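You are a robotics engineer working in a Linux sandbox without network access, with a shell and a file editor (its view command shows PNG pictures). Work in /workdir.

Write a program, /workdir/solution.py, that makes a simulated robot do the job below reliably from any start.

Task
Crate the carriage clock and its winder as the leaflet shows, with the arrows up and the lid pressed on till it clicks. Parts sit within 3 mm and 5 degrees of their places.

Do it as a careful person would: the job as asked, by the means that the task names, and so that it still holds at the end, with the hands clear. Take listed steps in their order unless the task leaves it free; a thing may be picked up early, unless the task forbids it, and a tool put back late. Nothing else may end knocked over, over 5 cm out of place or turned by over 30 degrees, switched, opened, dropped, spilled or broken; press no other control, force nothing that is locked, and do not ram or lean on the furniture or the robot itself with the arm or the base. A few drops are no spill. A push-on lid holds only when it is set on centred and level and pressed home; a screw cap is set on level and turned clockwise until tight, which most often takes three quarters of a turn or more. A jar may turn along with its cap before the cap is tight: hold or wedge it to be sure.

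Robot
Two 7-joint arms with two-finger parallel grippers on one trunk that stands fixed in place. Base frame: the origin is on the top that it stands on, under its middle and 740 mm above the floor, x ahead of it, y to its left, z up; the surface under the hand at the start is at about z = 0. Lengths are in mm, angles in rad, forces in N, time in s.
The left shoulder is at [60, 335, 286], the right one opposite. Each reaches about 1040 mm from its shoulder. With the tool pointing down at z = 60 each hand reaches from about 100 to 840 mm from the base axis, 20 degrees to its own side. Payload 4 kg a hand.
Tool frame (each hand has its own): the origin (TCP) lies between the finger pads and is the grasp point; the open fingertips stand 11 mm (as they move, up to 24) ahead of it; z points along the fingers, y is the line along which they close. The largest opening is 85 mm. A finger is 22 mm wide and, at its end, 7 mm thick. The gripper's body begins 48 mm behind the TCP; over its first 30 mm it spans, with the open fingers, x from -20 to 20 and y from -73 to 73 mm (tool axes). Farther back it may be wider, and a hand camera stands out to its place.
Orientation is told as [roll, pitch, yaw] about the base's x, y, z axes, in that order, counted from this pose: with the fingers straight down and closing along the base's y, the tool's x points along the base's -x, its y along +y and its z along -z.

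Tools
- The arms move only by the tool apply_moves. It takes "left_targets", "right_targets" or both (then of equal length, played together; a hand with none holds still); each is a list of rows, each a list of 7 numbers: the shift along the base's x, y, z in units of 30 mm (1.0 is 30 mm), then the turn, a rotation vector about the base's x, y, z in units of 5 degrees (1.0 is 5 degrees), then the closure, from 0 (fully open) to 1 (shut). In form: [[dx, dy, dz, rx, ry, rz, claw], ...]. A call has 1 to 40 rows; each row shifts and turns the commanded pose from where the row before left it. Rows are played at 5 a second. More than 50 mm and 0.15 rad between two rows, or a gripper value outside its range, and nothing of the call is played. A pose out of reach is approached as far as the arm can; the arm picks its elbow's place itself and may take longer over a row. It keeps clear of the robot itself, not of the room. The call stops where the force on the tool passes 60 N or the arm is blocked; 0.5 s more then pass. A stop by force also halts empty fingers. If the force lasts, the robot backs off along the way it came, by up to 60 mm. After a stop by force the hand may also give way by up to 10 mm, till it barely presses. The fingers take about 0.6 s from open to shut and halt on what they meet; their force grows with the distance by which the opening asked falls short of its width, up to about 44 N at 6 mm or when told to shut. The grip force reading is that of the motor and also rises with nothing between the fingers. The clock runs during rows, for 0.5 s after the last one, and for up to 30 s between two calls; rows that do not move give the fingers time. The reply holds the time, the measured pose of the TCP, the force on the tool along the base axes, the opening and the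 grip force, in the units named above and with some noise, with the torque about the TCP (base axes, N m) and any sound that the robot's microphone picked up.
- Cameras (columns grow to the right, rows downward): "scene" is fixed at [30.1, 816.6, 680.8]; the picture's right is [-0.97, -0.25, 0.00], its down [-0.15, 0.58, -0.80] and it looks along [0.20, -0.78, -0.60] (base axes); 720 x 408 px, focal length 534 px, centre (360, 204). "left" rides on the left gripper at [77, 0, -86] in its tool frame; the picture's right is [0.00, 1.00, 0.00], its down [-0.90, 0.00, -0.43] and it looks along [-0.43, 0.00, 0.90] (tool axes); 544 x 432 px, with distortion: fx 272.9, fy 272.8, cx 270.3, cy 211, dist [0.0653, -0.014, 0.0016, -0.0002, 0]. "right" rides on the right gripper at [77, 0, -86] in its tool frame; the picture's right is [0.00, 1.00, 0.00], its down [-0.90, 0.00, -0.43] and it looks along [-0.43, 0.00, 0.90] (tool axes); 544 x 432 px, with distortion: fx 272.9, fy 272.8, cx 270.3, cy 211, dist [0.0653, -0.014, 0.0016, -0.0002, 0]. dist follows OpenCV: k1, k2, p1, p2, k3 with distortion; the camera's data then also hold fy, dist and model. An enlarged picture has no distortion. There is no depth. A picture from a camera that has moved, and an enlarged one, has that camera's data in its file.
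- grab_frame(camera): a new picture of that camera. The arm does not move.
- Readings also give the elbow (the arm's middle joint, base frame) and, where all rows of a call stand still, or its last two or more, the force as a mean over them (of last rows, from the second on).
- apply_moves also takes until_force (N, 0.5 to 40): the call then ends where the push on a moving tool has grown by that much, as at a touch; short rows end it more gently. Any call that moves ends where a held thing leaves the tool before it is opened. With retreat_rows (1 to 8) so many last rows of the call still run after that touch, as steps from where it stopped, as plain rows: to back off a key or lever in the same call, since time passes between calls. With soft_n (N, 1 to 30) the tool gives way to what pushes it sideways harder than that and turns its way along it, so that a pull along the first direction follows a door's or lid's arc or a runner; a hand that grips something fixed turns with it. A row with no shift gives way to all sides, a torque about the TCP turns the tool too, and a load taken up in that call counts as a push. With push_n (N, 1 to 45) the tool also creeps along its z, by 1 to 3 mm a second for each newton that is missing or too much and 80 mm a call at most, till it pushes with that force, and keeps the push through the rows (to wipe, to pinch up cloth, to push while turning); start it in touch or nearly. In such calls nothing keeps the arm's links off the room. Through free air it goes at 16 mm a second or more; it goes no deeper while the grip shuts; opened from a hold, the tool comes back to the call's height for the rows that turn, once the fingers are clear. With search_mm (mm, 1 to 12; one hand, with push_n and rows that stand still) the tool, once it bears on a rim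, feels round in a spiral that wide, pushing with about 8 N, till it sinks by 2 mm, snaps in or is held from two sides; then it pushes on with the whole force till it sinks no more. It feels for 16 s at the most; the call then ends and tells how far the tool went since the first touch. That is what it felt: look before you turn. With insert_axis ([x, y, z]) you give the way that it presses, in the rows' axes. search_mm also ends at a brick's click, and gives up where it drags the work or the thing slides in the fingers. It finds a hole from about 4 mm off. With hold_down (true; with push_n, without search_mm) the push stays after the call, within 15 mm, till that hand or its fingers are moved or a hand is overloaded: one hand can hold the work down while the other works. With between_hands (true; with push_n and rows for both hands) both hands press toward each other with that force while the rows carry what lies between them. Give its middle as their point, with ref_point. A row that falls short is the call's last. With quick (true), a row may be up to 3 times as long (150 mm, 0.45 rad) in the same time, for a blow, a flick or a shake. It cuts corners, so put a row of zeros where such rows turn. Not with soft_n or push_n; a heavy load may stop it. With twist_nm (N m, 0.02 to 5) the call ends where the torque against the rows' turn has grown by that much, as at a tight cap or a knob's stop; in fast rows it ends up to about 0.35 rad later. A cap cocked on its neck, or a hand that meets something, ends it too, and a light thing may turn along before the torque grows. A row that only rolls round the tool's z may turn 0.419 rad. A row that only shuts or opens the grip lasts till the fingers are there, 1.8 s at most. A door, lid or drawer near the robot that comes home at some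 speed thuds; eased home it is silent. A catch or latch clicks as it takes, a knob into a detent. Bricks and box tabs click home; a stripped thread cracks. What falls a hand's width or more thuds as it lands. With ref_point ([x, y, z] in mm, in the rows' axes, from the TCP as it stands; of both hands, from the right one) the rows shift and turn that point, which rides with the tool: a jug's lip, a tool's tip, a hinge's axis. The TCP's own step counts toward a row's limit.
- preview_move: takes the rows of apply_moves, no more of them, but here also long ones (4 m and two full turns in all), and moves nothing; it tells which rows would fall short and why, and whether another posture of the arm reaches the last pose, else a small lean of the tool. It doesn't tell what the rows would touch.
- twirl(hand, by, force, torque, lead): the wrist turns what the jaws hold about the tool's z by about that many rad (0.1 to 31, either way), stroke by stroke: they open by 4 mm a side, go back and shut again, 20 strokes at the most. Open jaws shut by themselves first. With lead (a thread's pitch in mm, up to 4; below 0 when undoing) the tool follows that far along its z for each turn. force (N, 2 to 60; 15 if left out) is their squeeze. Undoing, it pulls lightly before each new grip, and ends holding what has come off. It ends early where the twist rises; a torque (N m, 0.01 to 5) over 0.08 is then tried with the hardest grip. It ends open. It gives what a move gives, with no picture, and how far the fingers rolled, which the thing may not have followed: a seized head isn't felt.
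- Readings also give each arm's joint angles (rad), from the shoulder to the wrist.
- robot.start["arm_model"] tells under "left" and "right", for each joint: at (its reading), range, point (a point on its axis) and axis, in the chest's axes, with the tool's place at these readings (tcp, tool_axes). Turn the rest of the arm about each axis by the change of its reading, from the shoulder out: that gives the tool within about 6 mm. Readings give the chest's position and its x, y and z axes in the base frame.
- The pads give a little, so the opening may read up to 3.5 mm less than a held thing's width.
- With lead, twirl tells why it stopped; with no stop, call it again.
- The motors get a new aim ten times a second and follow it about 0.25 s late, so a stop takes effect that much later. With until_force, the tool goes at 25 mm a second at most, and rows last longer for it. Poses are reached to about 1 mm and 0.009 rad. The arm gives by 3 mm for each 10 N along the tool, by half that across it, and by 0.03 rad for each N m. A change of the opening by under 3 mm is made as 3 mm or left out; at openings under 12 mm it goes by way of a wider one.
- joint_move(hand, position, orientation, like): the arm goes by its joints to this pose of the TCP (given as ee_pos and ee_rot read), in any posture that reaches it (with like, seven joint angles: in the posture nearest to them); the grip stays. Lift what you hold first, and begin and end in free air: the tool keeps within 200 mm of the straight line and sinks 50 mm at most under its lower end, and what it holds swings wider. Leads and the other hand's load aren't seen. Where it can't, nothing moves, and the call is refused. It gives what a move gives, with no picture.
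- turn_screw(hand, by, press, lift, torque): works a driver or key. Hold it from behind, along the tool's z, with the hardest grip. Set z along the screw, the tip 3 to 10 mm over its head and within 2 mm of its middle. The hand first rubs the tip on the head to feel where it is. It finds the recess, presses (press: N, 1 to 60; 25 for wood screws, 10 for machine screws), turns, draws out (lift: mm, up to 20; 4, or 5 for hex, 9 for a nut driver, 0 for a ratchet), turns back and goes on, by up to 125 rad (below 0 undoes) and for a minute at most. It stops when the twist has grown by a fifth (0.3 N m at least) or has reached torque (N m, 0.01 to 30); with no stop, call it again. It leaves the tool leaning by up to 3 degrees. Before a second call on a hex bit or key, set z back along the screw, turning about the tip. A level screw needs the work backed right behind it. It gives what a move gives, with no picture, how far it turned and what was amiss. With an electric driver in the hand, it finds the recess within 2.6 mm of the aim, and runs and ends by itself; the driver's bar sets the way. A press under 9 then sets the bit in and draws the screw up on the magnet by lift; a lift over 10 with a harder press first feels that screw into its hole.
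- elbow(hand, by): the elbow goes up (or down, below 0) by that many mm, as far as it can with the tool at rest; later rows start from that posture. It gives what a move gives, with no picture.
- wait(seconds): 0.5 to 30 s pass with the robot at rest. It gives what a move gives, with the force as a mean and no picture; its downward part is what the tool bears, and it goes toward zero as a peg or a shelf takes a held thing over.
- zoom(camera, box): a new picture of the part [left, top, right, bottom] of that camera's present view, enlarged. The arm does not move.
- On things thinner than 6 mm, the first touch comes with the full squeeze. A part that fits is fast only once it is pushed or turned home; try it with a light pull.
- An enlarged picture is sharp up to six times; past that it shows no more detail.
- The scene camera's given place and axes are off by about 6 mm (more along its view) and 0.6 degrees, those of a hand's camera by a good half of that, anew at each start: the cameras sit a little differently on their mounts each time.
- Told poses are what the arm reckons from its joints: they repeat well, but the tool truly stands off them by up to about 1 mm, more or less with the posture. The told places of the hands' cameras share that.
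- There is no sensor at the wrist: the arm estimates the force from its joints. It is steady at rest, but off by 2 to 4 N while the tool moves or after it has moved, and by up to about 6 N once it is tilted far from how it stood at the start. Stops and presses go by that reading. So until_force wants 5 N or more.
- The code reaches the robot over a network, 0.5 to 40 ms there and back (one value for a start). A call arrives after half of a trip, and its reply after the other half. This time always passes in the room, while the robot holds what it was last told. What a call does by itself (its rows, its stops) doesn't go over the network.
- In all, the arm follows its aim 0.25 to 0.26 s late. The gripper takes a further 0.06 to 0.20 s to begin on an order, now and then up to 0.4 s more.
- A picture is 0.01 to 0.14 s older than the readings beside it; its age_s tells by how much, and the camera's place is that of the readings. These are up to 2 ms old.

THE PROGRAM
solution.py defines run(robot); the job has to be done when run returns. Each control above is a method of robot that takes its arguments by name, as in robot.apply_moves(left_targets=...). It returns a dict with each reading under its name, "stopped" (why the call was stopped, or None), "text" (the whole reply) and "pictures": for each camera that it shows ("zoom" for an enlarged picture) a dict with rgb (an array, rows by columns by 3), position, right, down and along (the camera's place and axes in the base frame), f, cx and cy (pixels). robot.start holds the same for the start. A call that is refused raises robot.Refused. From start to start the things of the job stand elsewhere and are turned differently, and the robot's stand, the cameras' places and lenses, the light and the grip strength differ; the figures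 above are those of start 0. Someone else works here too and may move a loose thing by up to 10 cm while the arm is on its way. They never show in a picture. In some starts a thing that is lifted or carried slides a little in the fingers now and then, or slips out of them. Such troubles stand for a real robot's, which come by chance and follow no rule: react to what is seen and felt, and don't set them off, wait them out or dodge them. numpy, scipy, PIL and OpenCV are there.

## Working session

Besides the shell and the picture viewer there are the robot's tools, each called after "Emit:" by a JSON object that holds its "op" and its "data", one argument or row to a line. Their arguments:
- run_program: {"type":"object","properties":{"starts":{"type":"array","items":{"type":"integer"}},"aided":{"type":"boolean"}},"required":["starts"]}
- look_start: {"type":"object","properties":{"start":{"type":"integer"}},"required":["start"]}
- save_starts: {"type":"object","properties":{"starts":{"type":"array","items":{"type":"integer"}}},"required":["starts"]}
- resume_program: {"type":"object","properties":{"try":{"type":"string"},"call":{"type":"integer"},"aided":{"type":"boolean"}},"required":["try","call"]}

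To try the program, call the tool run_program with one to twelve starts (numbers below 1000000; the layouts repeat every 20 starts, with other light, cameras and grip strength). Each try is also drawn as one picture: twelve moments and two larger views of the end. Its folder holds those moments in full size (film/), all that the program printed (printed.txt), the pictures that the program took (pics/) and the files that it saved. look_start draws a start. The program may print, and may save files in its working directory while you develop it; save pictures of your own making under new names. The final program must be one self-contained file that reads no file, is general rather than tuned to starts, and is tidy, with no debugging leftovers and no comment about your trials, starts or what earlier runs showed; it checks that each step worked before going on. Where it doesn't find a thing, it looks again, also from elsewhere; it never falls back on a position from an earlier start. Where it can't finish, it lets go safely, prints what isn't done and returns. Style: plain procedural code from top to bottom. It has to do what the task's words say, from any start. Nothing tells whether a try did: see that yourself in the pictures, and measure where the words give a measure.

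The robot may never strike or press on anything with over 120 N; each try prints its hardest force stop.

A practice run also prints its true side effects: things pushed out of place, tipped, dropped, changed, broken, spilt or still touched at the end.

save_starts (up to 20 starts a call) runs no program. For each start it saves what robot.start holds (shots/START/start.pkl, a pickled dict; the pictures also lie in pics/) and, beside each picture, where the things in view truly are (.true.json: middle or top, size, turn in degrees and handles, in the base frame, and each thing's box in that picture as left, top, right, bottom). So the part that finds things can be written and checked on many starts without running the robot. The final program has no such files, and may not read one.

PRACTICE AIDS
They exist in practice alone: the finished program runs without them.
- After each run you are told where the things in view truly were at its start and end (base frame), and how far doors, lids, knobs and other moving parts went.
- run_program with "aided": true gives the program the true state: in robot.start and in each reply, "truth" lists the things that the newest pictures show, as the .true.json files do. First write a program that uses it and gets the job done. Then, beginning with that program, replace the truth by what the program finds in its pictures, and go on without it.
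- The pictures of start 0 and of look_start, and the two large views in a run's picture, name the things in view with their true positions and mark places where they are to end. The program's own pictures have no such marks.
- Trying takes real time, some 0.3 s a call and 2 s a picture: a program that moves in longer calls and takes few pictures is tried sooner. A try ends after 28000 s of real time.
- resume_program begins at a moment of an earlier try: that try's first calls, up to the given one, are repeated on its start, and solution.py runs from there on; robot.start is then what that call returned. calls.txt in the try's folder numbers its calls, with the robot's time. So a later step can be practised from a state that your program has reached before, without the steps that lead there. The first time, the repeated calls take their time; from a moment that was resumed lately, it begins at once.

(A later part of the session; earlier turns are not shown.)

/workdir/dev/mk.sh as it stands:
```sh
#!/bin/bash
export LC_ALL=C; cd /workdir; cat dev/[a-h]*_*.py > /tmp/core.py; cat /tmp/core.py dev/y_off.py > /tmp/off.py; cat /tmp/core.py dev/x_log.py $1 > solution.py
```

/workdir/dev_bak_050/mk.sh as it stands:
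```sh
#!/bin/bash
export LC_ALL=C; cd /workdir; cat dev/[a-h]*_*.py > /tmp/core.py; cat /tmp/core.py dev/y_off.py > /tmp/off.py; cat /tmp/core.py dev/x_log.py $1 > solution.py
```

```bash
cd /workdir; sed -n 800,1160p /tmp/core.py
```

```text
def scatter_over(views, shape, rest, chance):
    """Poses of a shape, lying in a given way, wherever the views show its tint."""
    frames = [np.zeros((0, 4, 4))]
    for view in views:
        pixels = np.argwhere(view['tinted'])[:, ::-1]
        rays, eye = rays_of(view, pixels), view['at'][:3, 3]
        rays = rays[(rays[:, 2] < -0.3) & (eye[2] + view['depth'][tuple(pixels.T[::-1] // 4)] * rays[:, 2] < 45)]
        if len(rays) > 30:
            rays = chance.choice(rays, min(2 * len(rays), 9000))
            seeds = np.tile(rest, (len(rays), 1, 1))
            seeds[:, :3, :3] = turn(np.outer(chance.uniform(0, 2 * np.pi, len(rays)), Z)) @ rest[:3, :3]
            seeds[:, :3, 3] = eye + rays * (MAT + 0.7 * np.abs(rest[2, :3]) @ shape['size'] - eye[2]) / rays[:, 2:]
            frames.append(resting(shape, seeds))
    return np.concatenate(frames)


def search(views, shape, blockers):
    """The likeliest pose of a loose thing in some views, and a score: from about 0.25 on it is likely true."""
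    chance, small = np.random.default_rng(0), [clues(view, shape['tint'], blockers) for view in views]
    shape, found = shape | shape.get('plain', {}), []
    for rest in shape['rests']:
        frames = scatter_over(small, shape, rest, chance)
        if not len(frames):
            return pose(), 0
        for blur, kept, jitter in ((4, 60, 1), (2.5, 30, 0.6), (1.5, 15, 0.3), (1, 5, 0.15), (0.7, 1, 0)):
            best = frames[np.argsort(-likeness(small, shape, frames, blur))[:kept]]
            frames = np.repeat(best, 1200 // kept, 0)
            wobble = turn(jitter * chance.normal(0, (0.06, 0.06, 0.13), (len(frames), 3)))
            frames[:, :3, :3] = wobble @ frames[:, :3, :3]
            frames[:, :2, 3] += jitter * chance.normal(0, 6, (len(frames), 2))
            frames = np.concatenate([best, resting(shape, frames)])
        frame, support, count = fit(views, shape, best[0], (3, 3, 2, 2, 2, 2), blockers)
        found.append((support, likeness(small, shape, frame[None], 0.7)[0] / len(views), count, frame))
    support, score, count, frame = max(found, key=lambda entry: entry[0] + entry[1])
    frame[2, 3] += np.clip(resting(shape, frame[None])[0, 2, 3] - frame[2, 3] - 0.5, 0, 2)
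    return frame, (score + max(support - 0.6, 0) * min(count / 300, 1)) * (support > shape.get('proof', 0.6))


# ---------------------------------------------------------------- looking

# Spots that the camera aims at to cover the board and the bench round it, in the crate's frame.
SURVEY = [(-290, 20), (-60, -110), (290, -60), (0, 90), (-460, 60), (-330, 190), (-260, -160), (440, 0), (160, -160)]
CONFIRMED = 0.68        # a part counts as seen if the pictures confirm this share of its edges


def view_from(picture):
    """A picture with its camera's pose, focal length and centre."""
    return dict(rgb=picture['rgb'].astype(np.float32), f=picture['f'], centre=np.array([picture['cx'], picture['cy']]),
                at=pose(picture['position'], np.c_[picture['right'], picture['down'], picture['along']]))


def look(robot, hand, points=None):
    """A picture by a hand's camera, enlarged round some points if any are given."""
    arm = state[hand]
    size = np.array(arm['lens']['rgb'].shape[1::-1])
    low, high = np.zeros(2), size
    if points is not None:
        pixels = project(dict(arm['lens'], at=arm['at'] @ arm['mount']), points)[0].clip(0, size)
        extent = size * np.clip(((np.ptp(pixels, axis=0) + 30) / size).max(), 1 / 6, 1)
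        low = np.clip((pixels.min(0) + pixels.max(0) - extent) / 2, 0, size - extent)
        high = low + extent
    picture = robot.zoom(camera=hand, box=np.r_[low, high].astype(int).tolist())['pictures']['zoom']
    fingers = moved(arm['at'][None], gripper(arm['opening'])[1:])[0]
    return dict(view_from(picture), at=arm['at'] @ arm['mount'], hand=fingers)


def finger_marks(half):
    """The edges of the open finger pads and of the pale strips beside them, in the tool frame."""
    lines = [((11, 1.45, -25), (11, 1.45, 4), X, -Y, 0, 10), ((11, 6.5, -25), (11, 6.5, -4), X, Y, 0, 8),
             ((11, 2, -26.5), (11, 5.5, -26.5), X, -Z, 0, 5), ((-11, 0, -24), (-11, 0, 3), -X, -Y, 0, 10),
             ((-5, 0, 11), (5, 0, 11), Z, -Y, 0, 5), ((11, 1, 11), (11, 5.5, 11), X, Z, 5, 5)]
    edges = np.array([[*(point + half * Y), *one, *two, radius] for start, end, one, two, radius, count in lines
                      for point in np.linspace(start, end, count)])
    mirrored = edges * ([1, -1, 1] * 3 + [1])
    return dict(size=(22, 100, 38), solids=[(0, 0, -300, 1, 1, 1, 0)], edges=np.vstack([edges, mirrored]))


def calibrate(robot, hand):
    """Finds how a hand's camera sits on its mount, from where it sees the open fingers. Returns whether it did."""
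    arm = state[hand]
    pads = carry(arm['at'], [(11, 55, -28), (11, -55, -28), (-11, 0, -28), (11, 0, 11)])
    view = dict(look(robot, hand, pads), hand=NOTHING)
    fits = [fit([view], finger_marks(arm['opening'] / 2), pose(offset * view['at'][:3, 2]) @ arm['at'],
                (3.5, 3.5, 3.5, 0.25, 0.25, 0.25), NOTHING, view['at']) for offset in (0, -4, 4, -8, 8, -12, 12)]
    tool, support, _ = max(fits, key=lambda result: result[1])
    if support > 0.85:
        arm['mount'] = inverse(tool) @ view['at']
    return support > 0.85


def corners_of(name, frame=None, margin=0):
    """The corners of a part's bounding box, lower and upper ones in turn."""
    size = np.array(shape_of(name)['size']) / 2 + margin
    return carry(state['parts'][name] if frame is None else frame, list(itertools.product(*zip(-size, size))))


def lies_flat(name, frame):
    """Whether a part lies so low that only upright fingers get hold of it, with their tips on the ground."""
    return np.ptp(corners_of(name, frame)[:, 2]) < 18


def settled(name, frame):
    """A measured pose, laid level on the ground if the part lies flat: the cameras hardly show its tilt then."""
    return resting(shape_of(name), levelled(frame)[None])[0] if lies_flat(name, frame) else frame


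def go_and_see(robot, points, distance, toward=Z, without=()):
    """Takes a camera to a plain view of some points, from a given side if it can. Returns the hand, or None."""
    middle, blockers, options = points.mean(0), things(without), []
    for hand in HANDS:
        tools = np.array([spin(yaw) @ spin(pitch, Y) @ pose(axes=DOWN)
                          for yaw in range(0, 360, 15) for pitch in (35, 20, 0, -15, -30)])
        cameras = tools @ state[hand]['mount']
        sights = cameras[:, :3, :3] @ unit(np.array([0, -0.25, 1]))
        tools[:, :3, 3] = middle - distance * sights - cameras[:, :3, 3]
        for tool, way in zip(*feasible(hand, tools, 20)):
            eye = (tool @ state[hand]['mount'])[:3, 3]
            hidden = np.mean(reach_of(eye, points - eye, blockers) < 0.97)
            astray = np.linalg.norm(unit(eye - middle) - toward)
            options.append((0.6 * way + 4 * astray + 3 * hidden + (hand != state['busy']), hand, tool))
    for _, hand, tool in sorted(options, key=lambda option: option[0])[:6]:
        take_turn(robot, hand)
        if travel(robot, hand, tool):
            return hand
    return None


def find_crate(robot):
    """Looks for the crate base, measures it from close by and enters the racked parts. Returns whether it did."""
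    shape = shape_of('base')
    for y in (0, -300, 300, -550, 550, -150, 150):
        hand = go_and_see(robot, np.array([(300.0, y, DECK)]), 430)
        frame, score = search([look(robot, hand)], shape, ROBOT) if hand else (None, 0)
        if score > 0.4:
            set_crate(frame)
            hand = go_and_see(robot, corners_of('base')[1::2], 260, without=['base'])
            if hand:
                view = look(robot, hand, corners_of('base', margin=10))
                frame, support, _ = fit([view], shape, state['parts']['base'], (4, 4, 0.7, 0.15, 0.15, 1.5), NOTHING)
                if support > 0.7:
                    set_crate(frame)
                    return True
            state.update(crate=None, parts={})
    return False


def set_crate(base):
    """Enters the crate's frame, and with it the racks in which the job board keeps its parts."""
    crate = pose((*base[:2, 3], 0)) @ spin(yaw_of(base) % 180 - 180)
    state.update(crate=crate, leaflet=placed(crate @ LEAFLET, [box((0, 0, 0), (600, 12, 300))]))
    state['parts'] = {name: crate @ rack for name, (*_, rack) in PARTS.items() if rack is not None}
    state['parts']['base'] = crate @ PARTS['base'][1]


def find_leaflet(views):
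    """Narrows the room kept for the leaflet down to where the views show it."""
    shape, small = KINDS['leaflet'], [clues(view, GREY, NOTHING) for view in views]
    shifts = np.array([pose((x, y, 0)) for x in range(-160, 160, 4) for y in range(-12, 13, 4)])
    frames = state['crate'] @ shifts @ LEAFLET
    best = frames[np.argmax(likeness(small, shape, frames, 2))]
    frame, support, _ = fit(views, shape, best, (4, 4, 1, 1, 0.2, 1), NOTHING)
    if support > 0.5:
        state['leaflet'] = placed(frame, [box((0, 0, 0), (430, 12, 300))])


def survey(robot, names, around=None):
    """Looks over the bench, nearest places first, till some loose things have been seen. Returns the views."""
    spots = [carry(state['crate'], (x, y, 30)) for x, y in SURVEY]
    if around is not None:
        spots = [np.r_[around[:2], 30]] + sorted(spots, key=lambda spot: np.linalg.norm(spot - around))
    best, views = dict.fromkeys(names, 0.15), []
    for name in names:
        state['parts'].pop(name, None)
    while spots and min(best.values()) < 0.4:
        hand = go_and_see(robot, spots.pop(0)[None], 400)
        if hand is None:
            continue
        views.append(look(robot, hand))
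        for name in [name for name in names if best[name] < 0.4]:
            frame, score = search(views[-1:], shape_of(name), things([name]))
            if score > best[name]:
                best[name], state['parts'][name] = score, frame
                if score < 0.4:
                    spots.insert(0, frame[:3, 3])
    return views


def refit(views, name, spread, pivot=None, shape=None, doubt=0.02):
    """Corrects a part's pose from some views, by a long way only on better evidence. Returns whether they show it."""
    best, start, most = CONFIRMED, state['parts'][name], 25
    for rank, wide in enumerate((0, 1, 2, 3.5)):
        if best < 0.98 - (doubt + 0.02) * rank:
            scope = wide * np.array(spread) if wide else [0.6] * 6
            frame, support, count = fit(views, shape or shape_of(name), start, scope, things([name]), pivot, wide > 0)
            most = max(most, count)
            merit = support * min(1.25 * count / most, 1) - doubt * rank      # a pose that hides edges proves less
            if merit > best:
                best, state['parts'][name] = merit, frame
    return best > CONFIRMED


def faces(view, frame, normal):
    """How squarely a view looks at that side of a pose which has a given normal."""
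    return unit(view['at'][:3, 3] - frame[:3, 3]) @ frame[:3, :3] @ normal


def dial_vote(views, frame):
    """From -1 to 1: how well the views bear out that the clock's back is of brass and its dial is not."""
    vote = 0
    for view, side in itertools.product(views, SIDES):
        spots = [(x, 16.3 * side, z) for x in (-15, -5, 5, 15) for z in (-12, -2, 8, 18)]
        pixels = project(view, carry(frame, spots))[0]
        if faces(view, frame, side * Y) > 0.3 and in_picture(view, pixels).all():
            vote += side * (2 * has_tint(view['rgb'][tuple(pixels.astype(int).T[::-1])], BRASS).mean() - 1)
    return np.clip(vote, -1, 1)


def evidence(views, mark, frame, blockers, needed):
    """By how much the views that face a mark on a part's top or bottom confirm more of it than is needed."""
    facing = [view for view in views if faces(view, frame, np.sign(mark['solids'][0][2]) * Z) > 0.45]
    _, support, count = fit(facing, mark, frame, (0.4, 0.4, 0.4, 0.3, 0.3, 0.3), blockers)
    return (support - needed) * min(count / 40, 1)


def right_way_round(views, name, frame):
    """Of the poses in which a part looks nearly alike, the one that the views show; None if they leave doubt."""
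    shape, blockers, found = shape_of(name), things([name]), []
    if 'hollow' in shape:
        frame = max((frame, frame @ OVER), key=lambda side: evidence(views, shape['hollow'], side, blockers, 0.35))
    if 'mark' not in shape or upside_down(frame):
        return frame
    for twin in shape['twins']:
        turned, body, _ = fit(views, shape, frame @ twin, (1.5, 1.5, 1.5, 0.7, 0.7, 0.7), blockers)
        vote = dial_vote(views, turned) if name == 'clock' else 0
        found.append((body + evidence(views, shape['mark'], turned, blockers, 0.55) + 0.3 * vote, turned))
    (second, _), (best, frame) = sorted(found, key=lambda entry: entry[0])[-2:]
    return frame if best > max(0.95, second + 0.08) else None


def inspect(robot, name, loose):
    """Measures a part from two or more sides: a loose one wherever it lies in view, else close to its last pose.

    Returns whether it is now known.
    """
    shape, frame, views = shape_of(name), state['parts'][name], []
    one, two = unit(frame[:3, :3].T[np.argsort(np.abs(frame[2, :3]) - (0.2, 0, 0.4))[:2]] * (1, 1, 0))
    for side in (one, -one, two, -two) if loose else (two, one - two, -one - two):
        hand = go_and_see(robot, corners_of(name)[1::2], 150 + max(shape['size']), unit(Z + 0.7 * side), [name])
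        if hand:
            views.append(look(robot, hand, corners_of(name, margin=25)))
        if len(views) > 1 and not loose:
            return refit(views, name, (3, 3, 4, 3, 3, 3))
        if len(views) > 1:
            frame, score = search(views, shape, things([name]))
            if score < 0.25:
                return False
            frame = right_way_round(views, name, frame)
            if frame is not None:
                state['parts'][name] = settled(name, frame)
                return True
    return False


def locate(robot, name, loose):
    """Finds a part afresh, beginning where it was. Returns whether it did."""
    if not loose and inspect(robot, name, False):
        return True
    around = state['parts'].get(name, state['crate'])[:3, 3]
    for _ in range(3):
        if name in state['parts'] and inspect(robot, name, True):
            return True
        survey(robot, [name], around)
    return False


def begin(robot):
    """Enters the first readings and where the cameras are said to sit."""
    state.clear()
    state.update({hand: dict(load=None, closure=0.0) for hand in HANDS})
    state.update(crate=None, parts={}, busy=None, chance=np.random.default_rng(0))
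    note(robot.start)
    for hand in HANDS:
        view = view_from(robot.start['pictures'][hand])
        state[hand].update(lens=view, mount=inverse(state[hand]['at']) @ view['at'])


# ---------------------------------------------------------------- choosing a grasp

@functools.cache
def grasps(kind, askew):
    """Ways to hold a part, grouped by width: the tool's poses in the part's frame and what each costs.

    They are askew by so many degrees; the pads turn the part square to them as they shut.
    """
    shape, groups, found = KINDS[kind], {}, []
    for rank, (axis, width, point) in enumerate(shape['holds']):
        for angle, flip in itertools.product(range(-180, 180, 15), SIDES):
            ahead = turn(np.radians(angle) * axis) @ np.cross(axis, Y if axis[0] else X)
            axes = np.c_[np.cross(flip * axis, ahead), flip * axis, ahead]
            if 'thin' not in shape or point[0] * axes[0, 0] >= 0:       # the camera has to see a panel's end
                tool = pose(point - ahead * (fingertip(width) - 10), axes)
                groups.setdefault(width, []).append((tool, 0.15 * rank))
    hull = placed(pose(), shape['hull'])
    for width, group in groups.items():
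        tools, costs = (np.array(column) for column in zip(*group))
        between_pads = placed(pose(), [box((0, 0, fingertip(width) - 17), (22, width, 34))])
        good = (clearance(tools, gripper(width + 4), hull) > 1) & (clearance(tools, between_pads, hull) < -3)
        found.append((width, tools[good] @ spin(askew, X), costs[good]))
    return found


def slant(tools):
    """How many degrees the fingers point away from straight down."""
    return np.degrees(np.arccos(np.clip(-tools[..., 2, 2], -1, 1)))


def pick_costs(name, hand, picks, width, askew):
    """What it costs a hand to take a part at some tool poses (endless if it can't), and the opening for each."""
    world, around = obstacles([name]), obstacles([name], floor=False)
    costs, chosen, keep = np.full(len(picks), np.inf), np.zeros(len(picks)), np.ones(len(picks), bool)
    for back, up in ((0, 0), (55, 0), (0, 45)):
        keep[keep] = arm_fits(hand, raised(backed(picks[keep], back), up), world)
    keep[keep] = clearance(picks[keep], gripper(width), world, 2) > 0
    picks, openings = picks[keep], np.minimum(width + np.array([22, 14, 8 + abs(askew) / 2]), STROKE)
    room = np.min([[clearance(backed(picks, back), gripper(opening), around, 8) for opening in openings]
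                   for back in (0, 25, 55)], axis=0)
    crowding = np.where(room < 2, np.inf, (8 - room) / 4 + [[0], [0.4], [0.7]])
    joints, margin = posture(hand, picks)
    costs[keep] = (crowding.min(0) + slant(picks) / 25 + 3 * np.maximum(0.5 - margin, 0)
                   + 0.1 * np.abs(joints[:, 6] - state[hand]['joints'][6]) + 0.5 * (hand != state['busy']))
    chosen[keep] = openings[crowding.argmin(0)]
    return costs, chosen


def choices(name, start, goals, steepest=55, askew=0):
    """Ways to take a part from a pose to one of some goals, best first, as (hand, grasp, width, opening, goal)."""
    world, found = obstacles([name]), []
    depth, short = shape_of(name)['depth'], shape_of(name).get('short', 0)
    reaching, steepest = (5, 95) if lies_flat(name, start) else (58, steepest)
    for (width, tools, costs), hand in itertools.product(grasps(PARTS[name][0], askew), HANDS):
        keep = (slant(start @ tools) < reaching) & (slant(goals[:, None] @ tools) < steepest).any(0)
        tools, costs = tools[keep], costs[keep]
        extra, openings = pick_costs(name, hand, start @ tools, width, askew)
        puts = raised(goals[:, None] @ tools, short)
        keep = np.isfinite(extra) & (slant(puts) < steepest)
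        for back, up in ((0, 0), (45, 0), (0, depth - short + 25)):
            keep[keep] = arm_fits(hand, raised(backed(puts[keep], back), up), world)
        for back in (0, 20, 45):
            keep[keep] = clearance(backed(puts[keep], back), gripper(width + 8), world, 2) > 1
        puts, (goal, tool) = puts[keep], np.nonzero(keep)
        joints, margin = posture(hand, puts)
        totals = (costs + extra)[tool] + slant(puts) / 10 + 3 * np.maximum(0.5 - margin, 0)
        totals += 0.1 * np.abs(joints - posture(hand, start @ tools[tool])[0]).max(1)
        totals += 8 * np.maximum(puts[:, 2, 0], 0) * (width < 30)       # the camera would look down on it end on
        found += [(total, hand, tools[t], width, openings[t], goals[g]) for total, g, t in zip(totals, goal, tool)]
    return [entry[1:] for entry in sorted(found, key=lambda entry: entry[0])]


def free_spots(name, attitude):
```

```bash
cd /workdir; sed -n 1160,1520p /tmp/core.py
```

```text
def free_spots(name, attitude):
    """Poses in which a part could be set down on the roomiest places of the mat."""
    places = carry(state['crate'], [(x, y, 60) for x in range(-380, 400, 20) for y in range(-100, 120, 20)])
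    room = distances(places, things([name])).min(1) - np.linalg.norm(shape_of(name)['size'][:2]) / 2
    away = np.linalg.norm(places - state['crate'][:3, 3], axis=1)
    merit, spots = np.where(room > 15, room.clip(0, 45) - 0.03 * away, -np.inf), []
    while len(spots) < 24 and merit.max() > -np.inf:
        place = places[merit.argmax()]
        spots += [pose(place) @ spin(yaw) @ attitude for yaw in range(0, 360, 45)]
        merit[np.linalg.norm(places - place, axis=1) < 150] = -np.inf
    return resting(shape_of(name), np.reshape(spots, (-1, 4, 4)))


def plan(name):
    """The ways to put a part in its place and True; failing those, ways to a better starting point and False.

    A better starting point is a free spot with the part upright, or on end if it is upside down. Failing that
    too, it is a free spot with the part as it lies.
    """
    shape, here = shape_of(name), state['parts'][name]
    stands = 'thin' not in shape and not lies_flat(name, here)
    # What lies flat goes in from a level hand, turned as the arm allows, and is turned right afterwards.
    turns = [spin(yaw) for yaw in range(0, 360, 15)] if lies_flat(name, here) else shape['alike']
    goals = state['crate'] @ PARTS[name][1] @ np.array(turns)
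    attitudes = [spin(90 * s, Y) for s in SIDES] if upside_down(here) else UPRIGHT
    onward = np.concatenate([free_spots(name, attitude) for attitude in attitudes]) if stands else goals
    for askew in (0, 12, -12):
        found = choices(name, here, goals, 33 if stands else 55, askew)
        if found:
            return found, True
        found = choices(name, here, onward, askew=askew)
        if found:
            return found, False
    if 'thin' in shape:
        return [], False
    spots = free_spots(name, pose(axes=levelled(here)[:3, :3]))
    ways = np.array([len(choices(name, spot, onward)) for spot in spots])
    return choices(name, here, spots[ways > ways.max(initial=0) / 3]) or choices(name, here, spots[ways > 0]), False


# ---------------------------------------------------------------- taking and placing

ATTEMPTS = 10       # for each part
PROBES = [spin(angle)[:3, 0] * radius for radius, step in ((0.6, 90), (1.2, 45)) for angle in range(0, 360, step)]


def see_part(robot, hand, name):
    """Corrects the pose of a part that lies before a hand. Returns whether it is seen there."""
    seen = refit([look(robot, hand, corners_of(name, margin=20))], name, (2, 2, 1, 1, 1, 2.5))
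    state['parts'][name] = settled(name, state['parts'][name])
    return seen


def see_site(robot, hand, name):
    """The crate's frame as the parts that a part goes into show it to this hand; None if they don't."""
    _, place, mates, _ = PARTS[name]
    shape = {key: np.array([(*carry(PARTS[mate][1], row[:3]), *row[3:])
                            for mate in mates for row in shape_of(mate)[key]]) for key in ('solids', 'edges')}
    mouth = raised(state['crate'] @ place, shape_of(name)['depth'])
    around = corners_of(name, mouth, 12)[::2] + 12 * Z
    whole = np.vstack([corners_of(mate) for mate in mates])
    views = [look(robot, hand, points) for points in (whole, around[:2], around[2:])]
    frame, support, _ = fit(views, dict(shape, size=(60, 60, 60)), state['crate'], (2, 2, 0.7, 0.25, 0.25, 1),
                            things(mates), pose(around.mean(0)))
    return frame if support > 0.6 else None


def see_load(robot, hand, doubt=0.02):
    """Measures how a part sits in the fingers, and notes if it has left them. Returns whether it is seen there."""
    arm, name = state[hand], state[hand]['load']
    if name is None:
        return False
    shape, spread = shape_of(name), (1.5, 0.7, 2.5, 1, 2, 1)
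    if 'soft' not in shape and arm['opening'] < STROKE * (1 - arm['closure']) + 1.5:
        arm['load'] = None
        return False
    views = [look(robot, hand, corners_of(name, margin=10))]
    if 'thin' in shape:     # it is seen edge on, and its lower corner shows only from close by
        ends, spread = corners_of(name)[::2], (2, 0.2, 3.5, 0.2, 2.5, 0.2)
        views.append(look(robot, hand, ends[np.argsort(project(views[0], ends)[0][:, 1])[:2]]))
    if 'soft' in shape:     # it shrinks toward the middle of the fingers
        shrink = np.abs(arm['grip'][1, :3]).round() * (1 - arm['opening'] / arm['width'])
        solids = np.array(shape['solids'])
        solids[:, :6] -= np.c_[(solids[:, :3] - inverse(arm['grip'])[:3, 3]) * shrink, solids[:, 3:6] * shrink]
        shape = shape | model(shape['size'], solids)
    seen = refit(views, name, spread, arm['at'], shape, doubt)
    arm['grip'] = inverse(arm['at']) @ state['parts'][name]
    if 'soft' in shape and not seen:    # foam gives way to the fingers, so only the camera can tell
        arm['load'] = None
    return seen


def squeeze(robot, hand, name):
    """Shuts the fingers on a part, lightly if they span a block of foam, which would buckle."""
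    arm, frame = state[hand], state['parts'][name]
    set_fingers(robot, hand, max(arm['width'] - (4.5 if 'soft' in shape_of(name) and arm['width'] > 30 else 10), 0))
    arm.update(load=name, grip=inverse(arm['at']) @ frame)


def let_go(robot, hand):
    """Opens the fingers a little and draws them back till they stand clear."""
    arm = state[hand]
    arm['load'] = None
    set_fingers(robot, hand, min(arm['width'] + 8, STROKE))
    tools, world = np.array([backed(arm['at'], back) for back in (45, 60, 75, 0)]), surroundings(hand)
    joints, margin = posture(hand, tools)
    room = np.minimum(clearance(tools, hand_boxes(hand), world, 10), arm_gaps(forward(hand, joints)[1], world) + 5)
    shift_hand(robot, hand, tools[np.argmax(room - (0, 0, 0, 5) - 100 * (margin < 0))], step=12)


def lower(robot, hand, height, step, force):
    """Lowers what is held till its middle is at a height or it meets something."""
    arm = state[hand]
    shift_hand(robot, hand, raised(arm['at'], height - state['parts'][arm['load']][2, 3]), step=step, until_force=force)


def headroom(hand, tool):
    """How far a hand has to lift its load from a tool pose to get it clear of the things round it."""
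    heights, world = (45, 80, 120), surroundings(hand)
    tools = np.array([raised(tool, height) for height in heights])
    return heights[np.argmax(clearance(tools, hand_boxes(hand), world, 2) + 100 * arm_fits(hand, tools, world))]


def pick(robot, name, hand, grasp, width):
    """Takes a part that lies before the open fingers and lifts it. Returns whether it is held."""
    arm, tool = state[hand], state['parts'][name] @ grasp
    arm['width'] = width
    steer(robot, hand, backed(tool, 32))
    if (not see_part(robot, hand, name) or apart(tool, state['parts'][name] @ grasp)[0] > 3
            or shift_hand(robot, hand, tool, step=4, until_force=12)['stopped']):
        shift_hand(robot, hand, backed(tool, 55))
        return False
    rest = state['parts'][name]
    if lies_flat(name, rest):
        shift_hand(robot, hand, raised(tool, -7), step=1, until_force=5)
    squeeze(robot, hand, name)
    arm['grip'][1] = inverse(grasp)[1]      # the pads centre it and turn it their way
    arm['grip'][:3, :3] = inverse(grasp)[:3, :3]
    if -9 < arm['opening'] - width < 7:
        shift_hand(robot, hand, raised(tool, headroom(hand, tool)), step=8)
        if see_load(robot, hand):
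            return True
        if arm['load']:
            lower(robot, hand, rest[2, 3], 4, 8)
    let_go(robot, hand)
    state['parts'][name] = rest
    return False


def bring(robot, hand, frame):
    """Carries what is held to a pose. Returns whether it is there and seen in the fingers."""
    arm = state[hand]
    for _ in range(3):
        there = arm['load'] and travel(robot, hand, frame @ inverse(arm['grip']))
        if see_load(robot, hand) and there:
            return True
    return False


def set_down(robot, hand, name, goal):
    """Sets a part down on a spot, if it is still held, and lets go."""
    arm = state[hand]
    height = headroom(hand, goal @ inverse(arm['grip']))
    if bring(robot, hand, raised(goal, height - 10)):
        steer(robot, hand, raised(goal, height - 21) @ inverse(arm['grip']))
    if arm['load']:
        lower(robot, hand, goal[2, 3] + 6, 4, 8)
        lower(robot, hand, goal[2, 3] - 2, 1, 8)
    state['parts'][name] = resting(shape_of(name), state['parts'][name][None])[0]
    let_go(robot, hand)


def sinks_to(robot, hand, goal, height, slack):
    """Lowers what is held to a height over its place. Returns whether it is seen there, not caught or tipped."""
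    name = state[hand]['load']
    lower(robot, hand, goal[2, 3] + height, 1, 8)
    seen = see_load(robot, hand, 0.06 if 'thin' in shape_of(name) else 0.02)
    return seen and (corners_of(name) - corners_of(name, goal))[::2, 2].max() < height + slack


def slides_in(robot, hand, goal):
    """Lowers what is held into its place in stages. Returns whether it went in."""
    name = state[hand]['load']
    depth, short = shape_of(name)['depth'], shape_of(name).get('short', 0)
    if not all(sinks_to(robot, hand, goal, depth - way, 0.5 + way / 4 + depth / 30) for way in (6, 12) if way <= depth):
        return False
    if depth > 12:
        lower(robot, hand, goal[2, 3] + short, 3, 14)
    return state['parts'][name][2, 3] < goal[2, 3] + short + 4 + depth / 20


def drops_on(robot, hand, goal):
    """Loosens the fingers round the cap, which is too narrow while it is squeezed. Returns whether it drops home."""
    arm, name = state[hand], state[hand]['load']
    lower(robot, hand, goal[2, 3] + shape_of(name)['depth'] - 1.5, 1, 8)
    arm['load'], above = None, state['parts'][name]
    set_fingers(robot, hand, arm['width'] + 4)
    play(robot, hand, [STILL])
    view, state['parts'][name] = look(robot, hand, corners_of(name, margin=20)), goal
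    if refit([view], name, (1, 1, 1, 1, 1, 1)) and state['parts'][name][2, 3] < goal[2, 3] + 2.5:
        return True
    state['parts'][name] = above
    refit([view], name, (1, 1, 2.5, 4, 3, 1))
    squeeze(robot, hand, name)
    return False


def clicks_home(robot, hand, goal):
    """Sets the lid on and presses it down. Returns whether it was heard to catch or withstands a light pull."""
    arm = state[hand]
    if not sinks_to(robot, hand, goal, 2, 3.5):
        return False
    free = arm['force'][2]
    for force in (25, 42):
        text = play(robot, hand, [STILL] * 10, push_n=force)['text']
        if any('heard' in line and ('snap' in line or 'click' in line) for line in text.splitlines()):
            return True
    play(robot, hand, [(Z, 0 * Z)] * 4)
    for _ in range(20):
        if arm['force'][2] < free - 5 or state['parts'][arm['load']][2, 3] > goal[2, 3] + 7:
            break
        play(robot, hand, [(1.5 * Z, 0 * Z)])
    fast = arm['force'][2] < free - 5
    if fast:
        lower(robot, hand, goal[2, 3] - 3, 1, 15)
    return fast


def insert(robot, hand, place):
    """Lines what is held up with its place and puts it in, feeling round if it catches. Returns whether it is in."""
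    arm, name = state[hand], state[hand]['load']
    size, depth, cup = shape_of(name)['size'], shape_of(name)['depth'], name == 'foam cap'
    goes_in = {'foam cap': drops_on, 'lid': clicks_home}.get(name, slides_in)
    offset, bias, grip, foot = np.zeros(3), np.zeros(3), arm['grip'], -Z * size[2] / 2
    hover = raised(place, depth + 18)
    if 'thin' in shape_of(name):    # it is measured beside the crate, where it stands out against the mat
        hover = pose(45 * unit((place - state['crate'])[:3, 3] * (1, 1, 0))) @ hover
    for probe in PROBES:
        goal = pose(offset) @ place
        if not bring(robot, hand, hover) or apart(grip, arm['grip'])[1] > (20 if cup else 9):
            break
        steer(robot, hand, raised(goal, depth + 3 + depth / 20) @ inverse(arm['grip']), carry(arm['grip'], foot))
        if goes_in(robot, hand, goal):
            return True
        lean = state['parts'][name][:3, 2] * (1, 1, 0)
        if np.linalg.norm(lean) * size[0] > 2.5:        # a peg that has caught tips toward its hole, a cup away
            offset = bias = bias + (-0.9 if cup else 0.6) * unit(lean)
        else:
            offset = bias + place[:3, :3] @ probe
        shift_hand(robot, hand, raised(arm['at'], max(hover[2, 3] - state['parts'][name][2, 3], 12)), step=8)
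    return False


def pressed_down(robot, hand, name, place):
    """Presses on a panel's top edge with the shut fingertips. Returns whether they find it at its seat."""
    arm, top = state[hand], placed(place, shape_of(name)['hull'])
    set_fingers(robot, hand, 0)
    for force in (8, 20):
        gap = clearance(arm['at'][None], gripper(0), top, 100)[0]
        shift_hand(robot, hand, raised(arm['at'], -gap - 6 - force / 2), step=2, until_force=force)
        gap = clearance(arm['at'][None], gripper(0), top, 100)[0]
        if gap < 2.5:
            break
    shift_hand(robot, hand, raised(arm['at'], 25))
    return -4 < gap < 2.5


def in_place(name, site):
    """Whether a part sits where the leaflet wants it."""
    goals = site @ PARTS[name][1] @ np.array(shape_of(name)['alike'])
    shift = state['parts'][name][:3, 3] - goals[0, :3, 3]
    angle = min(apart(goal, state['parts'][name])[1] for goal in goals)
    return np.linalg.norm(shift) < 3 and shift[2] < 2 and angle < 4.5


def check(robot, hand, name, site, place):
    """Checks a part that has just been let go in its place. Returns 'placed', 'again' or 'lost'."""
    state['parts'][name] = place
    if 'thin' in shape_of(name):
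        return 'placed' if pressed_down(robot, hand, name, place) else 'lost'
    if (see_part(robot, hand, name) and in_place(name, site)) or name == 'lid':      # a lid that has caught is home
        return 'placed'
    if not inspect(robot, name, loose=False):
        return 'lost'
    return 'placed' if in_place(name, site) else 'again'


def move_part(robot, name, skip):
    """One attempt at taking a part to its place or to a better starting point, leaving out some of the best grasps.

    Returns 'placed', 'again' (its pose is known), 'lost' (it has to be looked for) or 'stuck'.
    """
    options, final = plan(name)
    here = state['parts'][name]
    for hand, grasp, width, opening, goal in (options[skip:] + options[:skip])[:24:3]:
        take_turn(robot, hand)
        set_fingers(robot, hand, opening)
        hover = raised(goal, shape_of(name)['depth'] + 18)
        site = see_site(robot, hand, name) if final and travel(robot, hand, hover @ grasp) else None
        if (site is not None or not final) and travel(robot, hand, backed(here @ grasp, 55)):
            break
    else:
        return 'stuck'
    if not see_part(robot, hand, name):
        return 'lost'
    if max(apart(here, state['parts'][name])) > 6:
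        return 'again'
    here = state['parts'][name]
    if not pick(robot, name, hand, grasp, width):
        return 'lost'
    if final:
        place = site @ inverse(state['crate']) @ goal
        if insert(robot, hand, place):
            let_go(robot, hand)
            return check(robot, hand, name, site, place)
    elif bring(robot, hand, raised(goal, 35)):
        here = goal
    set_down(robot, hand, name, here)
    return 'lost'


def install(robot, name):
    """Puts a part in its place. Returns whether it is there."""
    loose = PARTS[name][3] is None
    outcome = 'lost' if loose else 'again'
    for attempt in range(ATTEMPTS):
        if outcome in ('lost', 'stuck'):
            if not locate(robot, name, loose):
                return False
            if name != 'lid' and in_place(name, state['crate']):
                return True
        outcome = move_part(robot, name, skip=max(attempt - 2, 0))
        if outcome == 'placed':
            return True
    return False


# ---------------------------------------------------------------- the job

def run(robot):
    begin(robot)
    todo = list(PARTS)[1:]
    try:
        draw_back(robot)
        for hand in HANDS:
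            if not calibrate(robot, hand) and park(robot, hand):
                calibrate(robot, hand)
        if find_crate(robot):
            find_leaflet(survey(robot, [name for name in todo if name not in state['parts']]))
            while todo and install(robot, todo[0]):
                todo.pop(0)
    except robot.Refused as refusal:
        print('The robot refused a call:', refusal)
    for hand in HANDS:
        name = state[hand]['load']
        if name:
            set_down(robot, hand, name, resting(shape_of(name), state['parts'][name][None])[0])
        park(robot, hand)
    print('Not done, not in place: ' + ', '.join(todo) if todo else 'The clock is crated and the lid is on.')
```

```bash
cd /workdir; cat /tmp/h2.py; echo ------; cat /tmp/drop4.py; echo ------; cat /tmp/short.py; echo -----; cat dev/x_log.py; cat dev/odd dev/lg dev/vs
```

```text
src=open('/workdir/dev/y_sim.py').read().split("if __name__=='__main__':")[0]
exec(src)
MODE=sys.argv[3]
_inst=install
def install(R,name):
    rng=state['chance']
    if name=={'w':'winder','c':'foam cap','b':'foam bed'}[MODE]:
        sh=shape_of(name)
        for _ in range(200):
            if MODE=='w': w=rng.uniform(0,1); xy=np.array([-345+w*240,-85+w*85])+rng.normal(0,25,2); A=spin(90,X)
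            else:
                w=rng.uniform(0,.7); xy=(1-w)*(inverse(state['crate'])@state['parts'][name])[:2,3]+rng.normal(0,25,2); A=OVER
            F=resting(sh,(state['crate']@pose((*xy,0))@spin(rng.uniform(0,360))@A)[None])
            if clearance(F,placed(pose(),sh['hull']),things([name]))[0]>3 and F[0,2,3]<32: break
        state['parts'][name]=F[0]; OUT.append('@'+str(brief(inverse(state['crate'])@F[0])[[0,1,5]].round().astype(int).tolist()))
        r=_inst(R,name); OUT.append('OK' if r else 'BAD'); raise StopIteration
    if PARTS[name][3] is None and name!='foam bed' or name in('winder','foam bed'):
        state['parts'][name]=state['crate']@PARTS[name][1]; return True
def job(a):
    try: simulate(*a)
    except StopIteration: pass
    o=[]; [o.append(x) for x in OUT if not o or o[-1]!=x]
    return f"{a} "+' | '.join(o)[:330]
from multiprocessing import Pool
for line in Pool(2).imap(job,[(n,s) for n in eval(sys.argv[1]) for s in eval(sys.argv[2])]): print(line,flush=True)
------


DROP={'winder':1}; ONLY=('foam bed','winder')
_br=bring
def bring(robot,hand,frame):
    arm=state[hand]; name=arm['load']
    if DROP.get(name,0)>0 and np.linalg.norm((frame-state['crate'])[:2,3])<150:
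        DROP[name]-=1; rng=np.random.default_rng(int(robot.start['pictures']['scene']['rgb'].sum())+DROP[name])
        P=state['parts'][name]
        for k in range(40):
            mid=P.copy(); w=rng.uniform(0.05,0.6); mid[:3,3]=(1-w)*P[:3,3]+w*frame[:3,3]
            mid=pose(mid[:3,3])@spin(rng.uniform(-90,90))@pose(axes=mid[:3,:3])@spin(rng.choice([-20,20]),X)
            T=feasible(hand,(mid@inverse(arm['grip']))[None],15)[0]
            if len(T) and travel(robot,hand,T[0]): break
        c=arm['closure']; o=max(0.,1-(arm['width']+7)/85); z=[0,0,0.02,0,0,0]
        log('DROP',name,loc(state['parts'][name]))
        note(robot.apply_moves(**{hand+'_targets':[z+[c],z+[o],z+[o],z+[o]]}))
        note(robot.apply_moves(**{hand+'_targets':[[0]*6+[c]]}))
        CL['res'].append('!'); see_load(robot,hand); return False
    return _br(robot,hand,frame)
_install=install
def install(robot,name):
    if name not in ONLY: return True
    if not _install(robot,name): CL['res'].append('GAVEUP-'+name)
    return True
------

_install=install
def install(robot,name):
    return _install(robot,name) if name in ('foam bed','winder','clock','foam cap') else True
-----


# ======== development logging
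import pickle, time
np.set_printoptions(precision=2,suppress=True,linewidth=200)
LOG=open('log.txt','w',buffering=1); CL={'n':0,'t':0,'v':0,'res':[]}
def brief(T): return np.r_[T[:3,3],Rotation.from_matrix(T[:3,:3]).as_euler('xyz',degrees=True)].round(2)
def loc(T): return brief(inverse(state['crate'])@T) if state.get('crate') is not None else brief(T)
def log(*a): print(f"[{CL['n']} {CL['t']:.0f}]",*a,file=LOG)
class Spy:
    def __init__(s,r): s.r=r; s.start=r.start; s.Refused=r.Refused
    def __getattr__(s,k):
        def f(**kw):
            CL['n']+=1
            try: r=getattr(s.r,k)(**kw)
            except s.Refused as e: log('REFUSED',k,str(e)[:200]); raise
            CL['t']=r.get('t',CL['t'])
            if k not in('zoom','grab_frame'):
                h=kw.get('hand') or ('left' if 'left_targets' in kw else 'right')
                extra=[l[:150] for l in r['text'].split('\n') if l and not l.startswith(('left_','right_','chest','t:','left joints','right joints','stops so far','Played','played','Pictures','pictures'))]
                p=np.array(r[h+'_ee_pos']); p=carry(inverse(state['crate']),p) if state.get('crate') is not None else p
                log('   ',k[:5],h[0],p.round(1),'F',r[h+'_contact_force'],'o',r[h+'_opening'],{a:b for a,b in kw.items() if a in('until_force','push_n')} or '','STOP'*bool(r['stopped']),extra or '')
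            return r
        return f
def wrap(name,show):
    f=globals()[name]
    def g(*a,**k):
        t=time.process_time(); r=f(*a,**k); m=show(r,*a,**k)
        if m is not None: log(name,m,f'{time.process_time()-t:.1f}s' if time.process_time()-t>1 else '')
        return r
    globals()[name]=g
def _look(v,robot,hand,points=None):
    CL['v']+=1; v['id']=CL['v']
    q=dict(v,rgb=cv2.imencode('.jpg',v['rgb'].astype(np.uint8),[1,96,cv2.IMWRITE_JPEG_SAMPLING_FACTOR,cv2.IMWRITE_JPEG_SAMPLING_FACTOR_444])[1].ravel(),who=hand,state={k:({a:b for a,b in x.items() if a!='lens'} if k in HANDS else x) for k,x in state.items()})
    pickle.dump(q,open(f"v{CL['v']:03d}.pkl",'wb'))
wrap('look',_look)
FITS=[]
def _fit(r,views,shape,frame,spread,blockers,pivot=None,roam=True):
    import sys
    who=sys._getframe(2).f_code.co_name
    if who=='refit': who=sys._getframe(4).f_code.co_name
    if who in('search','<listcomp>','calibrate') or who=='right_way_round' and (r[1]<.45 or shape['size'][2]>5): return None
    FITS.append(dict(who=who,views=[v.get('id') for v in views],shape={k:shape[k] for k in('size','solids','edges')},frame=frame,spread=spread,blockers=blockers.astype(np.float32),pivot=pivot,result=r))
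    if sys._getframe(2).f_code.co_name=='refit': CL['tries']=CL.get('tries',[])+[(len(FITS)-1,round(float(r[1]),2),r[2],r[0])]; CL['who']=who; CL['from']=frame; return None
    return f"#{len(FITS)-1} {who} v{[v.get('id') for v in views]} sup {r[1]:.2f} n {r[2]} d {np.round(apart(frame,r[0]),2)} {loc(r[0])}"
wrap('fit',_fit)
def _refit(r,views,name,*a,**k):
    T=CL.pop('tries'); P=state['parts'][name]; k=[t for t in T if t[3] is P] or T
    return f"#{k[0][0]} {CL['who']} v{[v.get('id') for v in views]} {'' if r else 'UNSEEN '}sup {[t[1] for t in T]} n {k[0][2]} d {np.round(apart(CL['from'],P),1)} {loc(P).round(1)}"
wrap('refit',_refit)
wrap('search',lambda r,views,shape,b:f"{shape['size']} v{[v.get('id') for v in views]} {r[1]:.2f} {loc(r[0])}")
wrap('calibrate',lambda r,robot,hand:f"{hand} {r}")
wrap('plan',lambda r,name:f"{name} n {len(r[0])} final {r[1]} "+(f"{r[0][0][0]} w {r[0][0][2]} o {r[0][0][3]} slant {slant(state['parts'][name]@r[0][0][1]):.0f}/{slant(r[0][0][4]@r[0][0][1]):.0f} goal {loc(r[0][0][4])}" if r[0] else ''))
wrap('travel',lambda r,*a:None if r else 'FAILED')
wrap('lower',lambda r,robot,hand,h,*a:f"to {h:.1f} F {state[hand]['force']} o {state[hand]['opening']} part {loc(state[hand]['at']@state[hand]['grip']).round(1)}")
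for _n in ('inspect','pick','slides_in','drops_on','clicks_home','pressed_down'): wrap(_n,lambda r,*a,**k:f"-> {r}")
def _mp(r,robot,name,skip):
    CL['res'].append(name.replace('foam ','').replace(' panel','').replace('post ','p')+':'+r[0]); return f"{name} ==> {r}"
wrap('move_part',_mp)
_run=run
def run(robot):
    try: _run(Spy(robot))
    finally:
        pickle.dump(FITS,open('fits.pkl','wb')); print(' '.join(CL['res']),'t',round(CL['t']),'pics',CL['v'],'cpu',round(time.process_time()))
#!/bin/bash
# unusual events of runs
for r in /workdir/runs/$1*; do echo "$(basename $r) $(tail -1 $r/printed.txt)"; grep -h "STOP\|REFUSED\|FAILED\|UNSEEN\|heard\|-> False\|==> \(again\|stuck\)" $r/log.txt | grep -v "o 0.0 {'until_force': 8} STOP\|'push_n': 25} *\['heard: snap" | sed 's/  */ /g; s/the commanded pose.*//' | cut -c1-150 | head -${2:-12}; done
#!/bin/bash
# lg RUN [from-regex] [lines] [all]
f=$(ls -d /workdir/runs/$1*/log.txt | head -1)
if [ -n "$4" ]; then cat $f; else grep -v "^\[[0-9 ]*\]     \(joint\|apply\).* o [0-9.]* *\({[^}]*}\)\? *$" $f; fi | sed -n "/${2:-.}/,\$p" | sed 's/  */ /g; s/\[ /[/g; s/ \]/]/g; s/\. / /g' | cut -c1-190 | head -${3:-60}
#!/usr/bin/env python3
# vs RUN cols id id ... (fK = fit K first view)
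import sys
exec(open('/tmp/off.py').read())
run,cols=sys.argv[1],int(sys.argv[2]); ims=[]
for a in sys.argv[3:]:
    if a[0]=='f': ims+=showfit(run,int(a[1:]),1,slice(0,1))
    elif a[0]=='F': ims+=showfit(run,int(a[1:]),1)
    else: ims.append(np.clip(view_of(run,int(a))['rgb'],0,255).astype(np.uint8))
sheet(ims,cols)
```

```bash
cd /workdir; grep -n "reaching" dev/g_plan.py; sed -i 's/reaching, steepest = (5, 95) if lies_flat/reaching, steepest = (47, 62) if lies_flat/' dev/g_plan.py; bash dev/mk.sh; time python3 /tmp/h2.py "range(20)" "[0,1]" w
```

```text
55:    reaching, steepest = (5, 95) if lies_flat(name, start) else (58, steepest)
57:        keep = (slant(start @ tools) < reaching) & (slant(goals[:, None] @ tools) < steepest).any(0)
(0, 0) @[-195, -15, 6] | inder:r n14 w24 o46 45/45 | OK
(0, 1) @[-137, 5, 15] | winder:NONE | BAD
(1, 0) @[-202, -33, -18] | inder:r n11 w24 o46 30/60 | OK
(1, 1) @[-169, 10, -147] | inder:l n9 w24 o46 0/0 [-160, 0, -102] | inder:l n30 w24 o46 30/60 | OK
(2, 0) @[-295, -73, 33] | winder:NONE | BAD
(2, 1) @[-252, -48, 107] | inder:r n18 w24 o46 45/45 | OK
(3, 0) @[-388, -67, -150] | inder:l n16 w24 o46 45/45 | OK
(3, 1) @[-302, -42, -50] | inder:r n11 w24 o46 0/0 [-160, 0, -95] | inder:l n20 w24 o46 30/60 | OK
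(4, 0) @[-123, 37, 29] | winder:NONE | BAD
(4, 1) @[-254, 1, 149] | winder:NONE | BAD
(5, 0) @[-185, -23, 103] | inder:r n1 w24 o46 30/60 | OK
(5, 1) @[-161, 19, -178] | winder:NONE | BAD
(6, 0) @[-171, -103, 135] | inder:r n2 w24 o46 0/0 [-160, 0, -90] | inder:l n6 w24 o46 45/45 | OK
(6, 1) @[-305, -29, 20] | winder:NONE | BAD
(7, 0) @[-188, -39, 81] | inder:l n3 w24 o46 30/60 | OK
(7, 1) @[-237, -31, -95] | inder:r n6 w24 o46 0/0 [-160, 0, -5] | inder:r n33 w24 o46 45/45 | OK
(8, 0) @[-300, -91, -76] | winder:NONE | BAD
(8, 1) @[-138, 38, 126] | winder:NONE | BAD
(9, 0) @[-130, -52, -80] | inder:r n1 w24 o46 0/0 [160, 0, 55] | inder:l n4 w24 o46 30/60 | OK
(9, 1) @[-187, -39, 119] | inder:r n1 w24 o46 30/60 | OK
(10, 0) @[-134, -23, 54] | winder:NONE | BAD
(10, 1) @[-118, 25, -179] | winder:NONE | BAD
(11, 0) @[-280, -43, 10] | winder:NONE | BAD
(11, 1) @[-308, -44, -102] | inder:l n11 w24 o32 30/60 | OK
(12, 0) @[-259, -45, 65] | inder:l n11 w24 o46 45/45 | OK
(12, 1) @[-294, -90, 6] | inder:r n11 w24 o38 0/0 [-160, 0, 6] | inder:r n10 w24 o38 30/60 | OK
(13, 0) @[-214, 12, 94] | inder:r n7 w24 o46 30/60 | OK
(13, 1) @[-173, 16, 61] | inder:l n2 w24 o46 30/60 | OK
(14, 0) @[-170, -54, -50] | inder:r n5 w24 o46 0/0 [-160, 0, -5] | inder:r n21 w24 o46 45/45 | OK
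(14, 1) @[-165, -45, -107] | inder:l n10 w24 o46 45/45 | OK
(15, 0) @[-159, -62, 16] | inder:l n4 w24 o46 30/60 | OK
(15, 1) @[-226, -43, -64] | inder:r n2 w24 o46 0/0 [320, 0, 26] | inder:r n27 w24 o46 45/45 | OK
(16, 0) @[-193, -11, 125] | inder:r n6 w24 o46 0/0 [-280, -100, 125] | inder:r n46 w24 o46 45/45 | OK
(16, 1) @[-303, -46, -18] | inder:r n2 w24 o46 0/0 [-280, -100, 117] | inder:r n46 w24 o46 45/45 | OK
(17, 0) @[-134, -27, 133] | winder:NONE | BAD
(17, 1) @[-235, -26, 141] | inder:r n15 w24 o46 0/0 [-280, -100, 96] | inder:r n17 w24 o46 30/60 | OK
(18, 0) @[-277, -34, 30] | winder:NONE | BAD
(18, 1) @[-224, -53, -26] | winder:NONE | BAD
(19, 0) @[-219, -39, 22] | inder:r n2 w24 o46 30/60 | OK
(19, 1) @[-157, -1, 6] | inder:r n2 w24 o32 30/60 | OK
real	2m0.273s
user	3m50.391s
sys	0m5.586s
```

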